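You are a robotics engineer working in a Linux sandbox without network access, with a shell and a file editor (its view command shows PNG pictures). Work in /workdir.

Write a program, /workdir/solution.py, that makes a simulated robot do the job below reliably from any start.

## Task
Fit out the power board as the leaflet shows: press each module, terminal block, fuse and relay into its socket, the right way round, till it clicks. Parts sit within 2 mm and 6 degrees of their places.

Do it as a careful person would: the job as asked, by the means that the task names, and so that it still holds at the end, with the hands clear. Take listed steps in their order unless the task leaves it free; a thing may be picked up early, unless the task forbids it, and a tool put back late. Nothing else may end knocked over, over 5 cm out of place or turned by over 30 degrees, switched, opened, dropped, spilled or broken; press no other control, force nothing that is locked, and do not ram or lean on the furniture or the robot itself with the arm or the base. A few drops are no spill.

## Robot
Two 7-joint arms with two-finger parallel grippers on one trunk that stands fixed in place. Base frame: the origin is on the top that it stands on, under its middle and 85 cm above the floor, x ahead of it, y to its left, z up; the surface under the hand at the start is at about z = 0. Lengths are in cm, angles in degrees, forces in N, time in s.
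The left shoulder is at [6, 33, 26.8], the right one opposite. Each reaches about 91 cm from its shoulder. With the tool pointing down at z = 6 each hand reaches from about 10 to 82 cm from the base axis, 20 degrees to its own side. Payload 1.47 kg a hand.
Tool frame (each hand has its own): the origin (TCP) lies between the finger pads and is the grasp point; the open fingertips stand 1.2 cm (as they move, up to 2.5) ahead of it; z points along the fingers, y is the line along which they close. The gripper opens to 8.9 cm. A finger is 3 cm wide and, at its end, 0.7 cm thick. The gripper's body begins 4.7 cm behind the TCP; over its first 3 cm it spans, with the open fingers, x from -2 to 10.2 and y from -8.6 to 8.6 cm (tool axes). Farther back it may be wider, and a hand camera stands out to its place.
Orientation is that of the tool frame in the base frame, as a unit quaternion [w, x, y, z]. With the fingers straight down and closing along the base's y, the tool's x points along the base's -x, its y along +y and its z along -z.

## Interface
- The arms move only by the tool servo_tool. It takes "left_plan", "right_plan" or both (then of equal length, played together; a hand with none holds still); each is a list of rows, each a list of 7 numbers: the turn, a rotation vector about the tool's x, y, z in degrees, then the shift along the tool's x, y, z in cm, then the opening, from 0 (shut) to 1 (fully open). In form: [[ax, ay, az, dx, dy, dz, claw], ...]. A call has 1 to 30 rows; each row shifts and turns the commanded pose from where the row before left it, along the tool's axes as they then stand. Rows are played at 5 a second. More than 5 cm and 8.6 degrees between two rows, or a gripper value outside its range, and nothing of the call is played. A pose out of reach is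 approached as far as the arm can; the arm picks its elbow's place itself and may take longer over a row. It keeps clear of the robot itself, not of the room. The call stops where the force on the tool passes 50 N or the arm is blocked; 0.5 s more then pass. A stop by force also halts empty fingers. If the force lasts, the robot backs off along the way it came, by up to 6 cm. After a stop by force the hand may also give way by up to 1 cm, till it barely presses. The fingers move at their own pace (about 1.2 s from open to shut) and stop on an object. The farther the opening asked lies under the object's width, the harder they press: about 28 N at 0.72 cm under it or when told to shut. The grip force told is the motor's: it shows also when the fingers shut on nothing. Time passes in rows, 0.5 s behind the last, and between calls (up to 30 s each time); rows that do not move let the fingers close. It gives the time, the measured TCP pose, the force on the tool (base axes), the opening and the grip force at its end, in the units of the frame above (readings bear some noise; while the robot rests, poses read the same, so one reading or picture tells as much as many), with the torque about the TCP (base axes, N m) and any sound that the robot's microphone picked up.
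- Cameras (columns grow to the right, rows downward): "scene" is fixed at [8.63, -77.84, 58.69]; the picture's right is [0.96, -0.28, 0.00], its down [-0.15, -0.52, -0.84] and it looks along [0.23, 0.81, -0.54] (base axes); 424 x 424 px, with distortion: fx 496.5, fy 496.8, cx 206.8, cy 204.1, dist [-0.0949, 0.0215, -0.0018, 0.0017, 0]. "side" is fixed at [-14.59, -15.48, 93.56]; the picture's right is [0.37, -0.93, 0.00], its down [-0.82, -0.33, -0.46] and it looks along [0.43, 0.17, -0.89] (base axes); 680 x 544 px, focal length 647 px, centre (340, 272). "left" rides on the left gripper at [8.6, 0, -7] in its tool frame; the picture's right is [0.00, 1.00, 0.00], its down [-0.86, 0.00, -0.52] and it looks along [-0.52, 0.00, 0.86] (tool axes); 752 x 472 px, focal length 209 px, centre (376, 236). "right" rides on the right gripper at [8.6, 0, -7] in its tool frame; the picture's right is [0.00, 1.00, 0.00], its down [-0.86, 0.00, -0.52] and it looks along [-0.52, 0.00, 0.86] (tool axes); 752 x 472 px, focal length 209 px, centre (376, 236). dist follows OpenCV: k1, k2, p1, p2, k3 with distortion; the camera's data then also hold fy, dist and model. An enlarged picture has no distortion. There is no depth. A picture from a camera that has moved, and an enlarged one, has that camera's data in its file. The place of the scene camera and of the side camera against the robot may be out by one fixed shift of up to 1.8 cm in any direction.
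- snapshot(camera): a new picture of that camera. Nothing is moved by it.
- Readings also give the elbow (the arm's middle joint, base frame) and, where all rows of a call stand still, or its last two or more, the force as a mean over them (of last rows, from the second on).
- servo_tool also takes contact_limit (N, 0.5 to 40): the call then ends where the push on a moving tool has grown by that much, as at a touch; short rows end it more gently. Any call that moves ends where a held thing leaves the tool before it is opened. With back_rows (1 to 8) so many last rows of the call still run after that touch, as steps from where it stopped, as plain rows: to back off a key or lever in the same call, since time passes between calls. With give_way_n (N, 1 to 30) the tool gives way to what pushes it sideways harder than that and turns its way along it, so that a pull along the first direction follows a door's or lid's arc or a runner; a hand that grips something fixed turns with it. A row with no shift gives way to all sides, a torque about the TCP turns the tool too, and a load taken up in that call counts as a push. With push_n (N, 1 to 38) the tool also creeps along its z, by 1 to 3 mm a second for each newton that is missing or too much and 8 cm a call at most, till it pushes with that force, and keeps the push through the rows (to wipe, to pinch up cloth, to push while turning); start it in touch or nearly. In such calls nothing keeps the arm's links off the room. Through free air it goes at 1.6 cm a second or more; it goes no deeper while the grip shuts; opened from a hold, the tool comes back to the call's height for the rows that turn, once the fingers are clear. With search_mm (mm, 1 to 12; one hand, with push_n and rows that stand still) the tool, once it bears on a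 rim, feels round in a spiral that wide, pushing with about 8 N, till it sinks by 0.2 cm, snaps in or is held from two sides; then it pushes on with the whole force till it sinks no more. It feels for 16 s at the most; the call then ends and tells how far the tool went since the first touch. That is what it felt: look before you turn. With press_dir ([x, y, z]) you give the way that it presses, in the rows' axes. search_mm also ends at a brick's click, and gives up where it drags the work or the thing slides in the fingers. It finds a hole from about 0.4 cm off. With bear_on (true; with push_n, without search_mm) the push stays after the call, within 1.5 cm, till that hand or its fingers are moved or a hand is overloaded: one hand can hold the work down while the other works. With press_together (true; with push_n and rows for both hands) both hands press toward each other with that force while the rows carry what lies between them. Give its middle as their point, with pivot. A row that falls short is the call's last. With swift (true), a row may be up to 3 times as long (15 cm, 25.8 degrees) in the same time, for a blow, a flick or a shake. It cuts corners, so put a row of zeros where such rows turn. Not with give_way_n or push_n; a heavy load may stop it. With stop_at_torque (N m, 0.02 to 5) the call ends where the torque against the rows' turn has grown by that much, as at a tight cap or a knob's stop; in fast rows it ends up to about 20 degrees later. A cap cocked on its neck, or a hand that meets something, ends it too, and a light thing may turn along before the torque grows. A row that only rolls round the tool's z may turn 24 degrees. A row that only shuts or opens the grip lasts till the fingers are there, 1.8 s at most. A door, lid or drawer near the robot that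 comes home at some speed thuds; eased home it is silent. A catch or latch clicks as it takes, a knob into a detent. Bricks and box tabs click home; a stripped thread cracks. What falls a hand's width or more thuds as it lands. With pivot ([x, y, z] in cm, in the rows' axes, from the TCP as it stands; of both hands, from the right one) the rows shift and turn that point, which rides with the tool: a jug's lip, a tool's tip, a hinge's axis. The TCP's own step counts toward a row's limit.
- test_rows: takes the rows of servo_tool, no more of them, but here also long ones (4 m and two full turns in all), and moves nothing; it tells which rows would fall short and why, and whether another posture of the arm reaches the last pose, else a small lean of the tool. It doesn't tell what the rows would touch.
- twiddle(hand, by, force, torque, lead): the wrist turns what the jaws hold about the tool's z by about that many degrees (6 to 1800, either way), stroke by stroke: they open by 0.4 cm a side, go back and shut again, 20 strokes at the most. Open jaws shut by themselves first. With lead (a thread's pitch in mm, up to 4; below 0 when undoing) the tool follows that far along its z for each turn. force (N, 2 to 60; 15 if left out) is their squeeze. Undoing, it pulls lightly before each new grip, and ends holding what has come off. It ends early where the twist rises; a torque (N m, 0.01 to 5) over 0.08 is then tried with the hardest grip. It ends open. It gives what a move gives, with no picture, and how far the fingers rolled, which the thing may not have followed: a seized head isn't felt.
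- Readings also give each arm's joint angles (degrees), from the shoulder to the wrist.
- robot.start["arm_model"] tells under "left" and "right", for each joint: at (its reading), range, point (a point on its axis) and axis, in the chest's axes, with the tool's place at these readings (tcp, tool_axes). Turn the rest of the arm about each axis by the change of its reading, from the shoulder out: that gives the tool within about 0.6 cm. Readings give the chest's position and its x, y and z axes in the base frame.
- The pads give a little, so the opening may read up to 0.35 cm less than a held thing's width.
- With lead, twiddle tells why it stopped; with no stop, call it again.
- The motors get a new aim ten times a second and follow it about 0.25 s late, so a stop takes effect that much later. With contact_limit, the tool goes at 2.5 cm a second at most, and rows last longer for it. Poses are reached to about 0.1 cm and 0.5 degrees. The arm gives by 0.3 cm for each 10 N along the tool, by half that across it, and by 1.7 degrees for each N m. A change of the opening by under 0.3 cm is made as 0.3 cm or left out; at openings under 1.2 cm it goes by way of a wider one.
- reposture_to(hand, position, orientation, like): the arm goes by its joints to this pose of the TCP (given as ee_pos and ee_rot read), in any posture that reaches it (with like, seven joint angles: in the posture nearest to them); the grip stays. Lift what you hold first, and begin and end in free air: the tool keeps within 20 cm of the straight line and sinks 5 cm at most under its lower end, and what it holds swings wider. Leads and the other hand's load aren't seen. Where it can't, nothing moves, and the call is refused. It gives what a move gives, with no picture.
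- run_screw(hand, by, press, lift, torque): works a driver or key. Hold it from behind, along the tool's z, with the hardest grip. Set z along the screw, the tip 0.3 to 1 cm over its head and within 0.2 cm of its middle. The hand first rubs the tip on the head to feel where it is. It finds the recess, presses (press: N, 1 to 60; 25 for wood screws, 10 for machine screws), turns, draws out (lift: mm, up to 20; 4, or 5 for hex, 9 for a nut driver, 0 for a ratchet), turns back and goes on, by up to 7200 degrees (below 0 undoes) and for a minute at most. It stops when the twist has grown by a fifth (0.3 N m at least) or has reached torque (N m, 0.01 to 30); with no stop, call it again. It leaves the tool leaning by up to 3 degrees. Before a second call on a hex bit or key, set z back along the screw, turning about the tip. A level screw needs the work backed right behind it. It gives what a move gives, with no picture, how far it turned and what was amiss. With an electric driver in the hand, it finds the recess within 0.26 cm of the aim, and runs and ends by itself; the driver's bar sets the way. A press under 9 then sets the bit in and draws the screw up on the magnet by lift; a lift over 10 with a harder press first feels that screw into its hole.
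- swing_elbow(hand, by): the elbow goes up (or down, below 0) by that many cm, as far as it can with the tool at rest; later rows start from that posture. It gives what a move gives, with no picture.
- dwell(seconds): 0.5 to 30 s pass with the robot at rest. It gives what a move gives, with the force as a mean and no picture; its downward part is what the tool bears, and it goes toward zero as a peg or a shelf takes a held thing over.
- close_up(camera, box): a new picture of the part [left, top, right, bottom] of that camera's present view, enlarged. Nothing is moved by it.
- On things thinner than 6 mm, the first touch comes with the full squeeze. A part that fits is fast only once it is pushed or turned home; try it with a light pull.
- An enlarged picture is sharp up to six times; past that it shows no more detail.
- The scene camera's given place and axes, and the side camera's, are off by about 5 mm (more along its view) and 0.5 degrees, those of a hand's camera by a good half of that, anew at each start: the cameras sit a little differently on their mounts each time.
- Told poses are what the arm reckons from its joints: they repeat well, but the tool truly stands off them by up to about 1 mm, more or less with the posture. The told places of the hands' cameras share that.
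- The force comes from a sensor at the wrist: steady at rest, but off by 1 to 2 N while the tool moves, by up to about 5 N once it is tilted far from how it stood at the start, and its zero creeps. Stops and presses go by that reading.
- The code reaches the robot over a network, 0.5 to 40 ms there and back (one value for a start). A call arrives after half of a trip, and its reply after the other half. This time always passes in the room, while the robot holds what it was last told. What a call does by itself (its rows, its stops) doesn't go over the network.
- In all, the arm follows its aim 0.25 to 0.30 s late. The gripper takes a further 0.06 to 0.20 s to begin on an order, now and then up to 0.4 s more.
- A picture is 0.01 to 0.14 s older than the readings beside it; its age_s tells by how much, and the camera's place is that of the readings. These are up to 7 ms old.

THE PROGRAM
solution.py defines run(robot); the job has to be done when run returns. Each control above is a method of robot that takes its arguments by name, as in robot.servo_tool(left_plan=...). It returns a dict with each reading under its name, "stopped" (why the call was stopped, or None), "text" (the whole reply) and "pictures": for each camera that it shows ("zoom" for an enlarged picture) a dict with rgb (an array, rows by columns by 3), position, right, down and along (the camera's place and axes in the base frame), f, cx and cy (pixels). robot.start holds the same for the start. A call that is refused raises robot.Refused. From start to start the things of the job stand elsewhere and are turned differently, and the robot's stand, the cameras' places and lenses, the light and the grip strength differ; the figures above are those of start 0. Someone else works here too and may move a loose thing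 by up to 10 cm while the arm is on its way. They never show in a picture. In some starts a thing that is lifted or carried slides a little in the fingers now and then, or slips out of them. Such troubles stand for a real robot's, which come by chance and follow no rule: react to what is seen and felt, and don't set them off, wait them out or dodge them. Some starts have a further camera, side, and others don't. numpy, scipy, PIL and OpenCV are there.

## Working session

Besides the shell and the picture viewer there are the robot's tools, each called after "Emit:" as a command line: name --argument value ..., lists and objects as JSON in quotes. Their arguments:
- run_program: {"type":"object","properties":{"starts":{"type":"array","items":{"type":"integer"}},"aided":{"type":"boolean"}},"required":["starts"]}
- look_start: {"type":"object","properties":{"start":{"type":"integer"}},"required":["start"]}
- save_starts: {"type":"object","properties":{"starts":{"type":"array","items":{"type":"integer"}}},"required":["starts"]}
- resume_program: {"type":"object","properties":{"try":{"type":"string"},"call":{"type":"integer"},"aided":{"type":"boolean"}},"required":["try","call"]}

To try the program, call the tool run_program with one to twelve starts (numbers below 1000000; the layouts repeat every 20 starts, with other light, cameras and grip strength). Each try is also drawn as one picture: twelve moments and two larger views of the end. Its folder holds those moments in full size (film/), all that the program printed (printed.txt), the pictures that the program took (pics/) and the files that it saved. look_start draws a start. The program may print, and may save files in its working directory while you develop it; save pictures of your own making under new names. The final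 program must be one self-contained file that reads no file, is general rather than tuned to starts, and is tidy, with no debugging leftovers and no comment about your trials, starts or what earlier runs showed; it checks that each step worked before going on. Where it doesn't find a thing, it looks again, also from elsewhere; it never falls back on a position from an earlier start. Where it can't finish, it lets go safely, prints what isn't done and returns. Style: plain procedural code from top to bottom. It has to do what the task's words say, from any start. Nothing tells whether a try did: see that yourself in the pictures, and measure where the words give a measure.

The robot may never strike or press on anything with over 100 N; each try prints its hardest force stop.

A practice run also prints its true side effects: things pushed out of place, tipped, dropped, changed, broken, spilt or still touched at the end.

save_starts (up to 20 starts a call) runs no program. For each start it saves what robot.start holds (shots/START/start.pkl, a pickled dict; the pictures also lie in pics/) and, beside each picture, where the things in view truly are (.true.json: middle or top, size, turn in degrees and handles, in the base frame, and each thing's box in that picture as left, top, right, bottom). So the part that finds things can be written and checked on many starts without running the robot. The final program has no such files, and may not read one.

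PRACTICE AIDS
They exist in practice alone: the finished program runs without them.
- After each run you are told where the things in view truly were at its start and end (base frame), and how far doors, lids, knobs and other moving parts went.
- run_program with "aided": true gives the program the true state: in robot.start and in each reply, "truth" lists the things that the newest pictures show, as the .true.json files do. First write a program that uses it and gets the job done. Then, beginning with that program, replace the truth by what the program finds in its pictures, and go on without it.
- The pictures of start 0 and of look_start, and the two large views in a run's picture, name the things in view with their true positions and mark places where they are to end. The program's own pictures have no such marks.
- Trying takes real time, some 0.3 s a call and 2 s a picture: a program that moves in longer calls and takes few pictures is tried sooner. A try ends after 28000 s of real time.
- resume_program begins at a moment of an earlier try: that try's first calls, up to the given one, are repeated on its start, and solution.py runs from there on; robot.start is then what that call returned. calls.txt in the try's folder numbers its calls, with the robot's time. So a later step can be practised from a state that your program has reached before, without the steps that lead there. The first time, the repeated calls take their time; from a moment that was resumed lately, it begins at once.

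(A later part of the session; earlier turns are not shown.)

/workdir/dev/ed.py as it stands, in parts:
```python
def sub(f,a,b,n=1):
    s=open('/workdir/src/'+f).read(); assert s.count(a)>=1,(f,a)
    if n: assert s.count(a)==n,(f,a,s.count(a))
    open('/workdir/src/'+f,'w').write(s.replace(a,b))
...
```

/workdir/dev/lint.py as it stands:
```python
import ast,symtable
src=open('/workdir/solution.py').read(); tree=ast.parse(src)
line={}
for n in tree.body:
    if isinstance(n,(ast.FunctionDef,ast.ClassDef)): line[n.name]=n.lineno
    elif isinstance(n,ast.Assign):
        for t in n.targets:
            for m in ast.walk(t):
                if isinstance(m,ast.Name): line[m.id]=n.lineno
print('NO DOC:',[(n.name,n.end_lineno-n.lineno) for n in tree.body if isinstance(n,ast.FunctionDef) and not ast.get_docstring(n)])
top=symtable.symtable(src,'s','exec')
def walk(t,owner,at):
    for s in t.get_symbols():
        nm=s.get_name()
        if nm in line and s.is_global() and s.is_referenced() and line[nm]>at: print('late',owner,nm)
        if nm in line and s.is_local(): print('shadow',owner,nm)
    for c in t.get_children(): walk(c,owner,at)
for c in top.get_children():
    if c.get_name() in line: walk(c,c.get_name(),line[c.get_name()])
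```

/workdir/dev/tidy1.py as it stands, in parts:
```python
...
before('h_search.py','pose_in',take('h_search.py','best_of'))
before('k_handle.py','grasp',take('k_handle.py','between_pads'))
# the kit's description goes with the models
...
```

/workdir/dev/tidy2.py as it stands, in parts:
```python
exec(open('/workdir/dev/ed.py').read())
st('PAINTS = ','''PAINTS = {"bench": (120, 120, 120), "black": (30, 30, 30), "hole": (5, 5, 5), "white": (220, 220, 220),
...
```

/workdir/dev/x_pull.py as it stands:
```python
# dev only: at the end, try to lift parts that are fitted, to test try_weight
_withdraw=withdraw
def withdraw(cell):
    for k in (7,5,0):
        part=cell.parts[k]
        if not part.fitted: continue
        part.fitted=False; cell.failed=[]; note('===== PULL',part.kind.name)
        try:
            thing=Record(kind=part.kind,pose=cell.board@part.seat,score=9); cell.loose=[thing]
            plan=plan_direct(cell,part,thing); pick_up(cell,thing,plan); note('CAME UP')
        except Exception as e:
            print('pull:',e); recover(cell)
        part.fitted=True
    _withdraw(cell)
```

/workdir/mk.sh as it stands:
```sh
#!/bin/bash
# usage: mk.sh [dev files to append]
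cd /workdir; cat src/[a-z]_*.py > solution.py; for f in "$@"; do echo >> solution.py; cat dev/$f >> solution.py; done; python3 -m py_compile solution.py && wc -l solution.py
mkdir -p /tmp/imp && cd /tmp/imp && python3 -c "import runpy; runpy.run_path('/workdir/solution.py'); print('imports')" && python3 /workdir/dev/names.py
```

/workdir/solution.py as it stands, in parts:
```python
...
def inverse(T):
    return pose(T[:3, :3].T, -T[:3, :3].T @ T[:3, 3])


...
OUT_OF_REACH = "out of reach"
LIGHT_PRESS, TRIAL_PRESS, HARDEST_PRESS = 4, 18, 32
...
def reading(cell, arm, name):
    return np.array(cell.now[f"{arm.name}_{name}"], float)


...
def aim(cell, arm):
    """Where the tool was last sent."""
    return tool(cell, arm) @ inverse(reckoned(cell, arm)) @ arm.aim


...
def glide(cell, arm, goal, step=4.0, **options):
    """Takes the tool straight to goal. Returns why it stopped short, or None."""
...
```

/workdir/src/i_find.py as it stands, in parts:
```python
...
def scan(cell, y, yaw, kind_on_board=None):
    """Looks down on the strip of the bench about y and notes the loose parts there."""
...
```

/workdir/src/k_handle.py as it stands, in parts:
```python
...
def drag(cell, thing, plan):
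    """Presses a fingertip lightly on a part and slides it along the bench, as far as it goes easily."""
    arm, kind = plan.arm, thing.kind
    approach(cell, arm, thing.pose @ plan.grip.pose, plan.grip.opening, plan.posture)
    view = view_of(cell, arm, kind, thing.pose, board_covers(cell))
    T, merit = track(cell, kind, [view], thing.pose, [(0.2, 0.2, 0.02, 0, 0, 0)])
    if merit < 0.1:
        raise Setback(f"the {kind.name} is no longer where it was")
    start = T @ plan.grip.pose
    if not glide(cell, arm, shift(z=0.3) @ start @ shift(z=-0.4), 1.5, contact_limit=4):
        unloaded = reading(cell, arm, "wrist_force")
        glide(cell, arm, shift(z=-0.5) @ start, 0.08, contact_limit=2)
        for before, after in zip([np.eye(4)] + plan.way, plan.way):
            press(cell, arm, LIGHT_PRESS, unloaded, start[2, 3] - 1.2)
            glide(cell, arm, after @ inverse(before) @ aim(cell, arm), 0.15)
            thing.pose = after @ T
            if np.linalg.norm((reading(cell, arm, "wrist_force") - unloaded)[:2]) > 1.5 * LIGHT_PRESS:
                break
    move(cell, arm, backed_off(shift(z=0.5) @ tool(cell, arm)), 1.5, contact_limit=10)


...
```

Emit:
run_program --starts '[203,207]' --aided true

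```text
start 203: the program ran to its end; ended at 1145 s after 859 calls; force stops 0; side effects: none; picture: runs/038_start203/film.png
truly, at the start (base frame, cm): plug-in relay middle [29.8, 18.2, 2.7], turned 108.0 degrees; plug-in relay middle [27.7, 10.5, 2.7], turned -175.0 degrees; red blade fuse middle [20.1, 12.8, 1.1], turned 61.0 degrees; blue blade fuse middle [5.1, 7.3, 0.2], turned -39.0 degrees; yellow blade fuse middle [17.5, 24.1, 0.2], turned -91.0 degrees; small terminal block middle [9.8, -19.6, 1.0], turned 26.0 degrees; large terminal block middle [20.5, -17.0, 1.9], turned 154.0 degrees; driver module middle [27.3, -32.7, 1.0], turned 5.0 degrees; controller module middle [26.2, -17.8, 1.6], turned -96.0 degrees; breadboard middle [56.9, -3.0, 21.8], turned -90.0 degrees; batteries drawer middle [61.8, -6.0, 35.0], slid to 0.0 (shut 0.0, open 11.8); bolts drawer middle [61.9, -9.0, 30.7], slid to 0.0 (shut 0.0, open 11.8); servos drawer middle [61.9, -3.0, 30.7], slid to 0.0 (shut 0.0, open 11.8); nuts drawer middle [61.9, -14.9, 30.7], slid to 0.0 (shut 0.0, open 11.8); fifth-lowest-row sixth-from-left drawer middle [61.9, -9.0, 26.2], slid to 0.0 (shut 0.0, open 11.8); proto drawer middle [61.8, -17.9, 35.0], slid to 0.0 (shut 0.0, open 11.8)
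truly, at the end (base frame, cm): plug-in relay middle [26.3, -1.5, 4.1], turned -91.0 degrees; plug-in relay middle [26.2, 3.6, 4.1], turned -90.0 degrees; red blade fuse middle [22.0, 3.9, 3.3], turned -90.0 degrees; blue blade fuse middle [22.0, 0.7, 3.3], turned -90.0 degrees; yellow blade fuse middle [22.0, -2.5, 3.3], turned 90.0 degrees; small terminal block middle [18.4, 2.6, 3.2], turned -90.0 degrees; large terminal block middle [18.4, -4.2, 3.2], turned -90.0 degrees; driver module middle [26.1, -6.0, 3.3], turned -90.0 degrees; controller module middle [24.3, -10.2, 3.1], turned -90.0 degrees; alcohol dispenser dish middle [20.0, 75.0, 10.0], slid to -0.0 (shut 0.0, open 0.7); servo horn middle [24.9, 42.8, 7.1], turned to -0.0 degrees (shut -92.0, open 92.0); three-way terminal block middle [27.8, 56.5, 0.7], turned -62.0 degrees; practice board middle [22.0, 54.0, 0.8], turned -86.0 degrees; jumper wire middle [22.0, 62.9, 0.2], turned -15.0 degrees; servo angle dial middle [19.1, 43.8, 3.9], turned to -0.0 degrees (shut -90.0, open 90.0); jumper wire middle [17.9, 60.1, 0.2], turned -55.0 degrees
truly, parts that move: batteries drawer slides from 0 (shut) to 118 (open) mm: 0 at the start, 0 to 0 on the way, 0 at the end; bolts drawer slides from 0 (shut) to 118 (open) mm: 0 at the start, 0 to 0 on the way, 0 at the end; servos drawer slides from 0 (shut) to 118 (open) mm: 0 at the start, 0 to 0 on the way, 0 at the end; nuts drawer slides from 0 (shut) to 118 (open) mm: 0 at the start, 0 to 0 on the way, 0 at the end; fifth-lowest-row sixth-from-left drawer slides from 0 (shut) to 118 (open) mm: 0 at the start, 0 to 0 on the way, 0 at the end; proto drawer slides from 0 (shut) to 118 (open) mm: 0 at the start, 0 to 0 on the way, 0 at the end; boards drawer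 slides from 0 (shut) to 118 (open) mm: 0 at the start, 0 to 0 on the way, 0 at the end; relays drawer slides from 0 (shut) to 118 (open) mm: 0 at the start, 0 to 0 on the way, 0 at the end
Setback with the driver module: the right arm was stopped on its way: the driver module has left the fingers
pull: the plug-in relay does not come free of the board
pull: the blue blade fuse does not come free of the board
pull: the controller module does not come free of the board
All parts are in their sockets.
t 1144.9 calls 859

start 207: the program ran to its end; ended at 994 s after 754 calls; force stops 0; side effects: none; picture: runs/038_start207/film.png
truly, at the start (base frame, cm): plug-in relay middle [38.1, 26.3, 1.4], turned 123.0 degrees; plug-in relay middle [32.5, 11.8, 2.7], turned -45.0 degrees; red blade fuse middle [17.6, 14.7, 0.6], turned 142.0 degrees; blue blade fuse middle [23.0, 10.6, 2.2], turned -90.0 degrees; yellow blade fuse middle [24.9, 17.5, 1.1], turned 2.0 degrees; small terminal block middle [17.5, -21.4, 1.0], turned -11.0 degrees; large terminal block middle [19.8, -17.3, 1.9], turned -85.0 degrees; driver module middle [35.3, -33.4, 1.0], turned -146.0 degrees; controller module middle [32.7, -18.1, 1.6], turned 143.0 degrees; fifth-lowest-row seventh-from-left drawer middle [66.9, -14.9, 26.2], slid to 0.0 (shut 0.0, open 11.8); power board leaflet middle [47.8, -3.0, 13.3], turned -90.0 degrees; fourth-lowest-row seventh-from-left drawer middle [66.9, -14.9, 21.7], slid to 0.0 (shut 0.0, open 11.8); fourth-lowest-row far-right drawer middle [66.8, -20.9, 21.7], slid to 0.0 (shut 0.0, open 11.8); mushroom button cap middle [67.0, -21.0, 21.6], turned -90.0 degrees; fifth-lowest-row sixth-from-left drawer middle [66.9, -9.0, 26.2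], slid to 0.0 (shut 0.0, open 11.8); bolts drawer middle [66.9, -9.0, 30.7], slid to 0.0 (shut 0.0, open 11.8)
truly, at the end (base frame, cm): plug-in relay middle [31.2, -1.4, 4.1], turned -90.0 degrees; plug-in relay middle [31.2, 3.5, 4.1], turned -90.0 degrees; red blade fuse middle [27.0, 4.0, 3.3], turned 90.0 degrees; blue blade fuse middle [27.0, 0.8, 3.3], turned -90.0 degrees; yellow blade fuse middle [27.0, -2.4, 3.3], turned -90.0 degrees; small terminal block middle [23.4, 2.6, 3.2], turned -90.0 degrees; large terminal block middle [23.4, -4.2, 3.2], turned -90.0 degrees; driver module middle [31.0, -6.1, 3.3], turned -90.0 degrees; controller module middle [29.2, -10.2, 3.0], turned -90.0 degrees; servo horn middle [29.9, 42.8, 7.1], turned to -0.0 degrees (shut -92.0, open 92.0); practice board middle [27.0, 54.0, 0.8], turned -86.0 degrees; servo angle dial middle [24.1, 43.8, 3.9], turned to -0.0 degrees (shut -90.0, open 90.0); three-way terminal block middle [32.8, 56.5, 0.7], turned -62.0 degrees; jumper wire middle [27.0, 62.9, 0.2], turned -15.0 degrees; jumper wire middle [22.9, 60.1, 0.2], turned -55.0 degrees; jumper wire middle [20.6, 47.8, 0.2], turned 50.0 degrees
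truly, parts that move: fifth-lowest-row seventh-from-left drawer slides from 0 (shut) to 118 (open) mm: 0 at the start, 0 to 0 on the way, 0 at the end; fourth-lowest-row seventh-from-left drawer slides from 0 (shut) to 118 (open) mm: 0 at the start, 0 to 0 on the way, 0 at the end; fourth-lowest-row far-right drawer slides from 0 (shut) to 118 (open) mm: 0 at the start, 0 to 0 on the way, 0 at the end; fifth-lowest-row sixth-from-left drawer slides from 0 (shut) to 118 (open) mm: 0 at the start, 0 to 0 on the way, 0 at the end; bolts drawer slides from 0 (shut) to 118 (open) mm: 0 at the start, 0 to 0 on the way, 0 at the end; fifth-lowest-row far-left drawer slides from 0 (shut) to 118 (open) mm: 0 at the start, 0 to 0 on the way, 0 at the end; fourth-lowest-row far-left drawer slides from 0 (shut) to 118 (open) mm: 0 at the start, 0 to 0 on the way, 0 at the end; servo horn turns from -92 (shut) to 92 (open) degrees: -0 at the start, -0 to -0 on the way, -0 at the end
pull: the plug-in relay does not come free of the board
pull: the blue blade fuse does not come free of the board
pull: the controller module does not come free of the board
All parts are in their sockets.
t 994.2 calls 754
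```

```bash
cd /workdir
grep -h "try_weight" runs/038_*/dev.txt | grep "^#" | awk '{print $3,$(NF-8),$(NF-7),$(NF-6),$(NF-5),$(NF-4)}' | head -20; python3 - <<'E'
L=[l.split() for l in open('/workdir/runs/037_start203/calls.txt')]
t=0;out=[]
for l in L:
    n=int(l[0]);d=float(l[1])-t;t=float(l[1])
    if l[3] in('close_up','dwell'): out.append(l[3][0]) if n>250 and n<620 else None
    elif n>250 and n<620: out.append(f"{n}{l[3][0]}{d:.1f}")
print(' '.join(out))
E
head -c 600 runs/037_start203/calls.txt | tail -n 3; grep -v "servo_tool$\|reposture_to$\|dwell$\|close_up$" runs/037_start203/calls.txt | head
```

```text
try_weight<pick_up<fit_once F [ 0.6 -0.4 -0.4]
try_weight<pick_up<withdraw F [ 0.2 0. -4.4]
try_weight<pick_up<withdraw F [ 0.1 -0.7 -0.5]
open_and_leave<try_weight<pick_up F [ 0.6 0. -0.7]
try_weight<pick_up<withdraw F [ 1.1 -0.4 -5.3]
try_weight<pick_up<withdraw 5.81] F [-0.1 0.1 -0.6]
open_and_leave<try_weight<pick_up F [ 0.5 0.3 -1.1]
try_weight<pick_up<withdraw [ 0.9 0.1 -3. ]
try_weight<pick_up<withdraw F [ 0.5 0.5 -0.5]
open_and_leave<try_weight<pick_up F [ 0.7 -0.2 -0.4]
try_weight<pick_up<withdraw F [-0.2 0.2 -3. ]
try_weight<pick_up<withdraw 6.29] F [-0.4 -0.1 0.4]
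open_and_leave<try_weight<pick_up ] F [-0.1 0. 0.5]
try_weight<pick_up<withdraw F [ 0.6 0. -3.4]
try_weight<pick_up<withdraw 5.63] F [-0.1 0.4 -1.2]
open_and_leave<try_weight<pick_up 8.59] F [0. 0.1 0.2]
try_weight<pick_up<withdraw F [ 0.4 0.5 -3.5]
try_weight<pick_up<withdraw 5.25] F [0. 0. 0.2]
open_and_leave<try_weight<pick_up F [ 0.3 -1. 0.4]
251r2.5 d c 254r2.1 255r1.5 d c 258s5.7 d 260s1.4 261r2.6 262r1.8 263r1.6 264r3.1 d c c 268r1.1 d c c 272r2.1 d c 275r2.7 276r1.7 277r1.8 278r2.3 d c 281r3.5 282r1.6 d c 285s5.2 286r2.2 287r1.4 d c 290s3.3 d c 293s0.9 294s2.2 295s1.4 296s0.9 297s1.4 d c 300s1.4 301r3.2 302r1.7 303r2.1 d c d c d c 310s2.8 d c 313s0.9 314s1.4 315s1.4 316s1.1 317s2.1 d 319s0.8 320r1.5 321r1.6 322r3.0 323r2.7 324s3.3 325s3.1 326s1.2 327s4.0 328r2.8 329r3.0 d c c 333r1.5 d c c 337r3.1 338r2.5 339r2.3 d c 342r2.0 d c 345r3.5 346s1.6 347r1.9 348r2.4 349r2.5 d c 352s3.4 d c 355s0.9 356s2.1 357s1.4 358s0.9 359s1.2 d c 362r1.9 d c c 366s2.4 d c c 370s1.0 371s3.0 372s0.7 373s0.8 374s0.7 375s0.8 376s0.8 377s0.7 378s1.0 379s1.8 380s0.9 381r2.0 d c 384r1.7 d c 387r6.8 388r1.9 389s0.9 390r1.3 391r2.3 392r2.3 d c 395s3.8 d c 398s0.9 399s1.2 400s2.5 401s1.4 402s1.7 403s0.9 404s1.2 405r1.6 406s3.3 407s2.9 408s1.1 409s3.8 410r1.1 d c 413r3.0 d c 416s4.3 417r2.4 d c 420s3.0 d c 423s0.9 424s1.2 425s2.8 426s1.9 427s1.2 428s1.1 d c 431s1.1 432r2.8 433r2.3 434r2.4 435r1.9 436r2.4 437r1.8 d c d c d c 444s1.4 d 446r2.9 447r1.8 448r1.3 449r2.0 450r1.8 451s3.2 452s2.9 453s1.2 454s3.7 455r1.5 d c c 459r2.3 460r2.2 461r1.2 462r2.2 463r1.6 d c c 467r4.4 d c 470r3.7 d c 473s4.3 474r2.6 475r2.8 d c 478s3.1 d c 481s0.9 482s1.2 483s2.2 484s1.5 485s1.2 486s1.1 d c 489s1.3 490r2.6 491r2.6 492r2.7 d c d c d c 499s2.9 d c 502s1.0 503s1.3 504s1.4 505s1.2 506s3.3 d c 509r1.9 510r1.8 511r1.2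 512r1.1 513r2.8 d c c 517s2.4 d c c 521s1.2 522s1.5 523s0.8 524s0.8 525s0.7 526s0.8 527s0.8 528s0.7 529s0.8 530s0.7 531s0.8 532s1.2 533s1.7 534s1.8 535r3.5 536r3.4 d c c 540r3.0 d c 543r2.3 544r2.2 545r1.2 d c 548s8.8 549r3.1 550r2.1 551r2.9 d c 554s4.1 555s2.8 556s0.8 557s0.7 558s1.0 559s1.2 560s1.1 561s1.2 562s0.9 563s1.2 564s1.2 565s0.9 566s1.2 567s1.2 568s1.1 569s1.0 570s1.0 571s1.1 572s1.2 573s1.1 574s1.0 575s1.2 576s0.9 577s1.2 578s1.0 579s1.1 580s4.5 581r3.0 d c 584r1.6 585r1.4 d c 588s4.6 589r2.6 590r1.8 d c 593s3.1 d c 596s1.0 597s1.2 598s2.2 599s1.6 600s1.2 601s1.2 d c 604s1.3 605r2.7 606r2.7 607r2.3 608r1.7 609r1.9 d c d c d c 616s3.1 d c 619s0.9
29 34.6 s close_up
30 37.3 s reposture_to
31 38.4 s d
```

View /workdir/runs/037_start203/film.png

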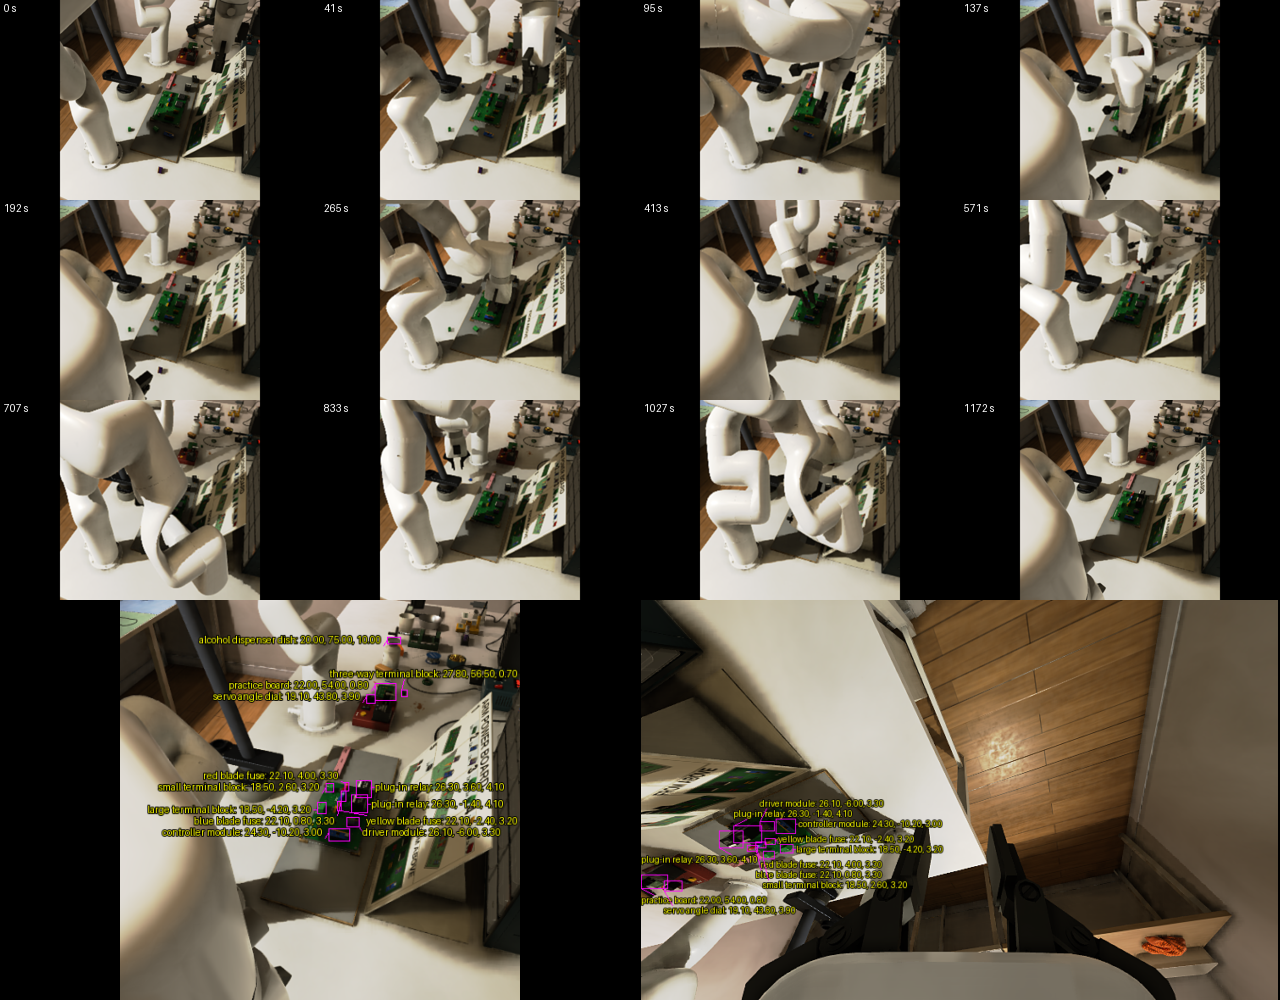

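```bash
cd /workdir && python3 - <<'E'
L=[l.split() for l in open('/workdir/runs/037_start203/calls.txt')]
t=0;out=[]
for l in L:
    n=int(l[0]);d=float(l[1])-t;t=float(l[1])
    if not (n>619 or 75<n<246): continue
    if l[3]=='servo_tool': out.append((f"{n}:" if not out or not out[-1][-1].isdigit() else '')+f"{d:.1f}")
    elif out and out[-1]!='|': out.append('|')
print(' '.join(out))
E
grep -h "^#" runs/0{24,25,26,33,38}_*/dev.txt | grep " F \[" | python3 -c "
import sys,re,numpy as np
R=[]
for l in sys.stdin:
    F=np.array(list(map(float,re.search(r'F \[([^\]]*)\]',l).group(1).split()))); R.append((np.linalg.norm(F),l[:170].strip()))
for n,l in sorted(R)[::-1][:8]: print(round(n,1),l)"
```

```text
79:1.5 | 85:2.9 | 88:1.0 1.6 1.3 1.3 1.3 | 99:2.5 | 103:1.8 1.6 0.8 0.7 0.8 0.8 0.7 0.8 0.8 0.7 0.8 0.8 0.9 1.8 0.9 | 133:1.3 | 139:3.2 | 142:1.0 2.2 2.4 1.4 1.2 1.5 | 150:2.0 | 161:2.9 | 164:1.0 1.4 1.3 1.2 3.4 | 179:2.5 | 183:1.0 1.9 0.7 0.8 0.7 0.8 0.8 0.7 0.8 0.8 1.1 1.8 0.9 | 204:0.8 | 209:2.8 | 212:0.9 2.2 1.3 1.2 1.3 | 223:2.4 | 227:1.0 1.8 0.7 0.8 0.8 0.7 0.8 0.8 0.7 0.8 0.8 0.7 0.8 1.1 1.8 1.0 | 620:1.4 1.3 1.2 3.4 | 631:2.4 | 635:1.0 1.9 0.8 0.7 0.8 0.7 0.8 0.8 0.7 0.8 0.8 0.9 1.8 0.9 | 663:1.4 | 668:3.5 3.0 0.7 0.8 1.0 0.9 1.0 0.8 0.7 1.0 0.9 1.0 1.0 0.9 1.0 0.9 0.8 0.7 0.8 0.8 0.9 1.0 0.9 1.0 4.0 | 700:4.6 | 704:3.1 | 707:1.0 1.1 2.3 1.7 1.1 1.2 | 715:0.8 | 728:2.9 | 731:0.9 1.4 1.4 1.1 3.4 | 744:2.5 | 748:1.0 1.9 0.7 0.8 0.8 0.7 0.8 0.7 0.8 0.8 0.7 1.4 1.8 0.9 | 772:1.0 | 778:3.2 | 781:1.0 2.3 1.4 1.2 1.1 | 792:2.3 | 796:1.0 1.9 0.8 0.8 0.7 0.8 0.7 0.8 0.8 0.7 0.8 0.8 0.7 0.8 0.7 0.8 1.2 1.7 1.0 | 821:2.3 | 825:2.4 | 828:1.0 2.3 1.4 1.2 1.1 | 840:2.3 | 844:1.0 1.9 0.7 0.8 0.8 0.7 0.8 0.7 0.8 0.8 0.7 0.8 0.7 0.8 0.8 0.7 0.8 0.8 1.1 1.8 0.9 |
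31.9 #573 t782.9 press<try_socket<put_in r  [22.1   5.61  6.54] F [-1.2 -2.2 31.8] w 0.52 g 26.7
30.5 #181 t222.7 press<try_socket<put_in r  [ 31.01 -15.99   6.34] F [-2.4 -2.1 30.3] w 0.88 g 28.3
30.2 #180 t221.9 press<try_socket<put_in r  [ 31.02 -15.99   6.35] F [-2.7 -1.8 30. ] w 0.88 g 27.7
29.2 #572 t782.1 press<try_socket<put_in r  [22.09  5.61  6.54] F [-0.7 -1.  29.2] w 0.52 g 26.4
28.4 #179 t221.2 press<try_socket<put_in r  [ 31.04 -15.98   6.38] F [-3.6 -1.3 28.1] w 0.88 g 28.1
27.7 #571 t781.4 press<try_socket<put_in r  [22.09  5.61  6.54] F [-0.4 -1.9 27.6] w 0.52 g 26.6
26.7 #569 t779.8 press<try_socket<put_in r  [22.18  5.61  6.73] F [-0.7 -3.  26.5] w 0.52 g 26.5
24.9 #770 t1000.3 press<try_socket<put_in r  [26.42 -1.45  6.51] F [-3.2 -1.7 24.6] w 2.8 g 27.5
```

```bash
cd /workdir && python3 - <<'E'
exec(open('/workdir/dev/ed.py').read())
sub('k_handle.py','''            glide(cell, arm, after @ inverse(before) @ aim(cell, arm), 0.15)
            thing.pose = after @ T
            if np.linalg.norm((reading(cell, arm, "wrist_force") - unloaded)[:2]) > 1.5 * LIGHT_PRESS:
                break''','''            stopped = glide(cell, arm, after @ inverse(before) @ aim(cell, arm), 0.15)
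            thing.pose, resistance = after @ T, np.linalg.norm((reading(cell, arm, "wrist_force") - unloaded)[:2])
            if stopped not in (None, OUT_OF_REACH) or resistance > 1.5 * LIGHT_PRESS:
                break''')
E
./mk.sh | grep -v "unused local"; awk 'length>120' solution.py; python3 dev/lint.py | tail -n +2 | grep -v "unused local"; grep -n "open(\|pickle\|truth" solution.py; cp -r src bak/src_039; md5sum solution.py
```

```text
2425 solution.py
imports
undefined: set() unused: {'inner', 'terminal_blocks', 'edge_colour', 'fuse_blocks'}
late try_weight open_and_leave
9764ea8601e0d702ecded82b2d43aa4f  solution.py
```

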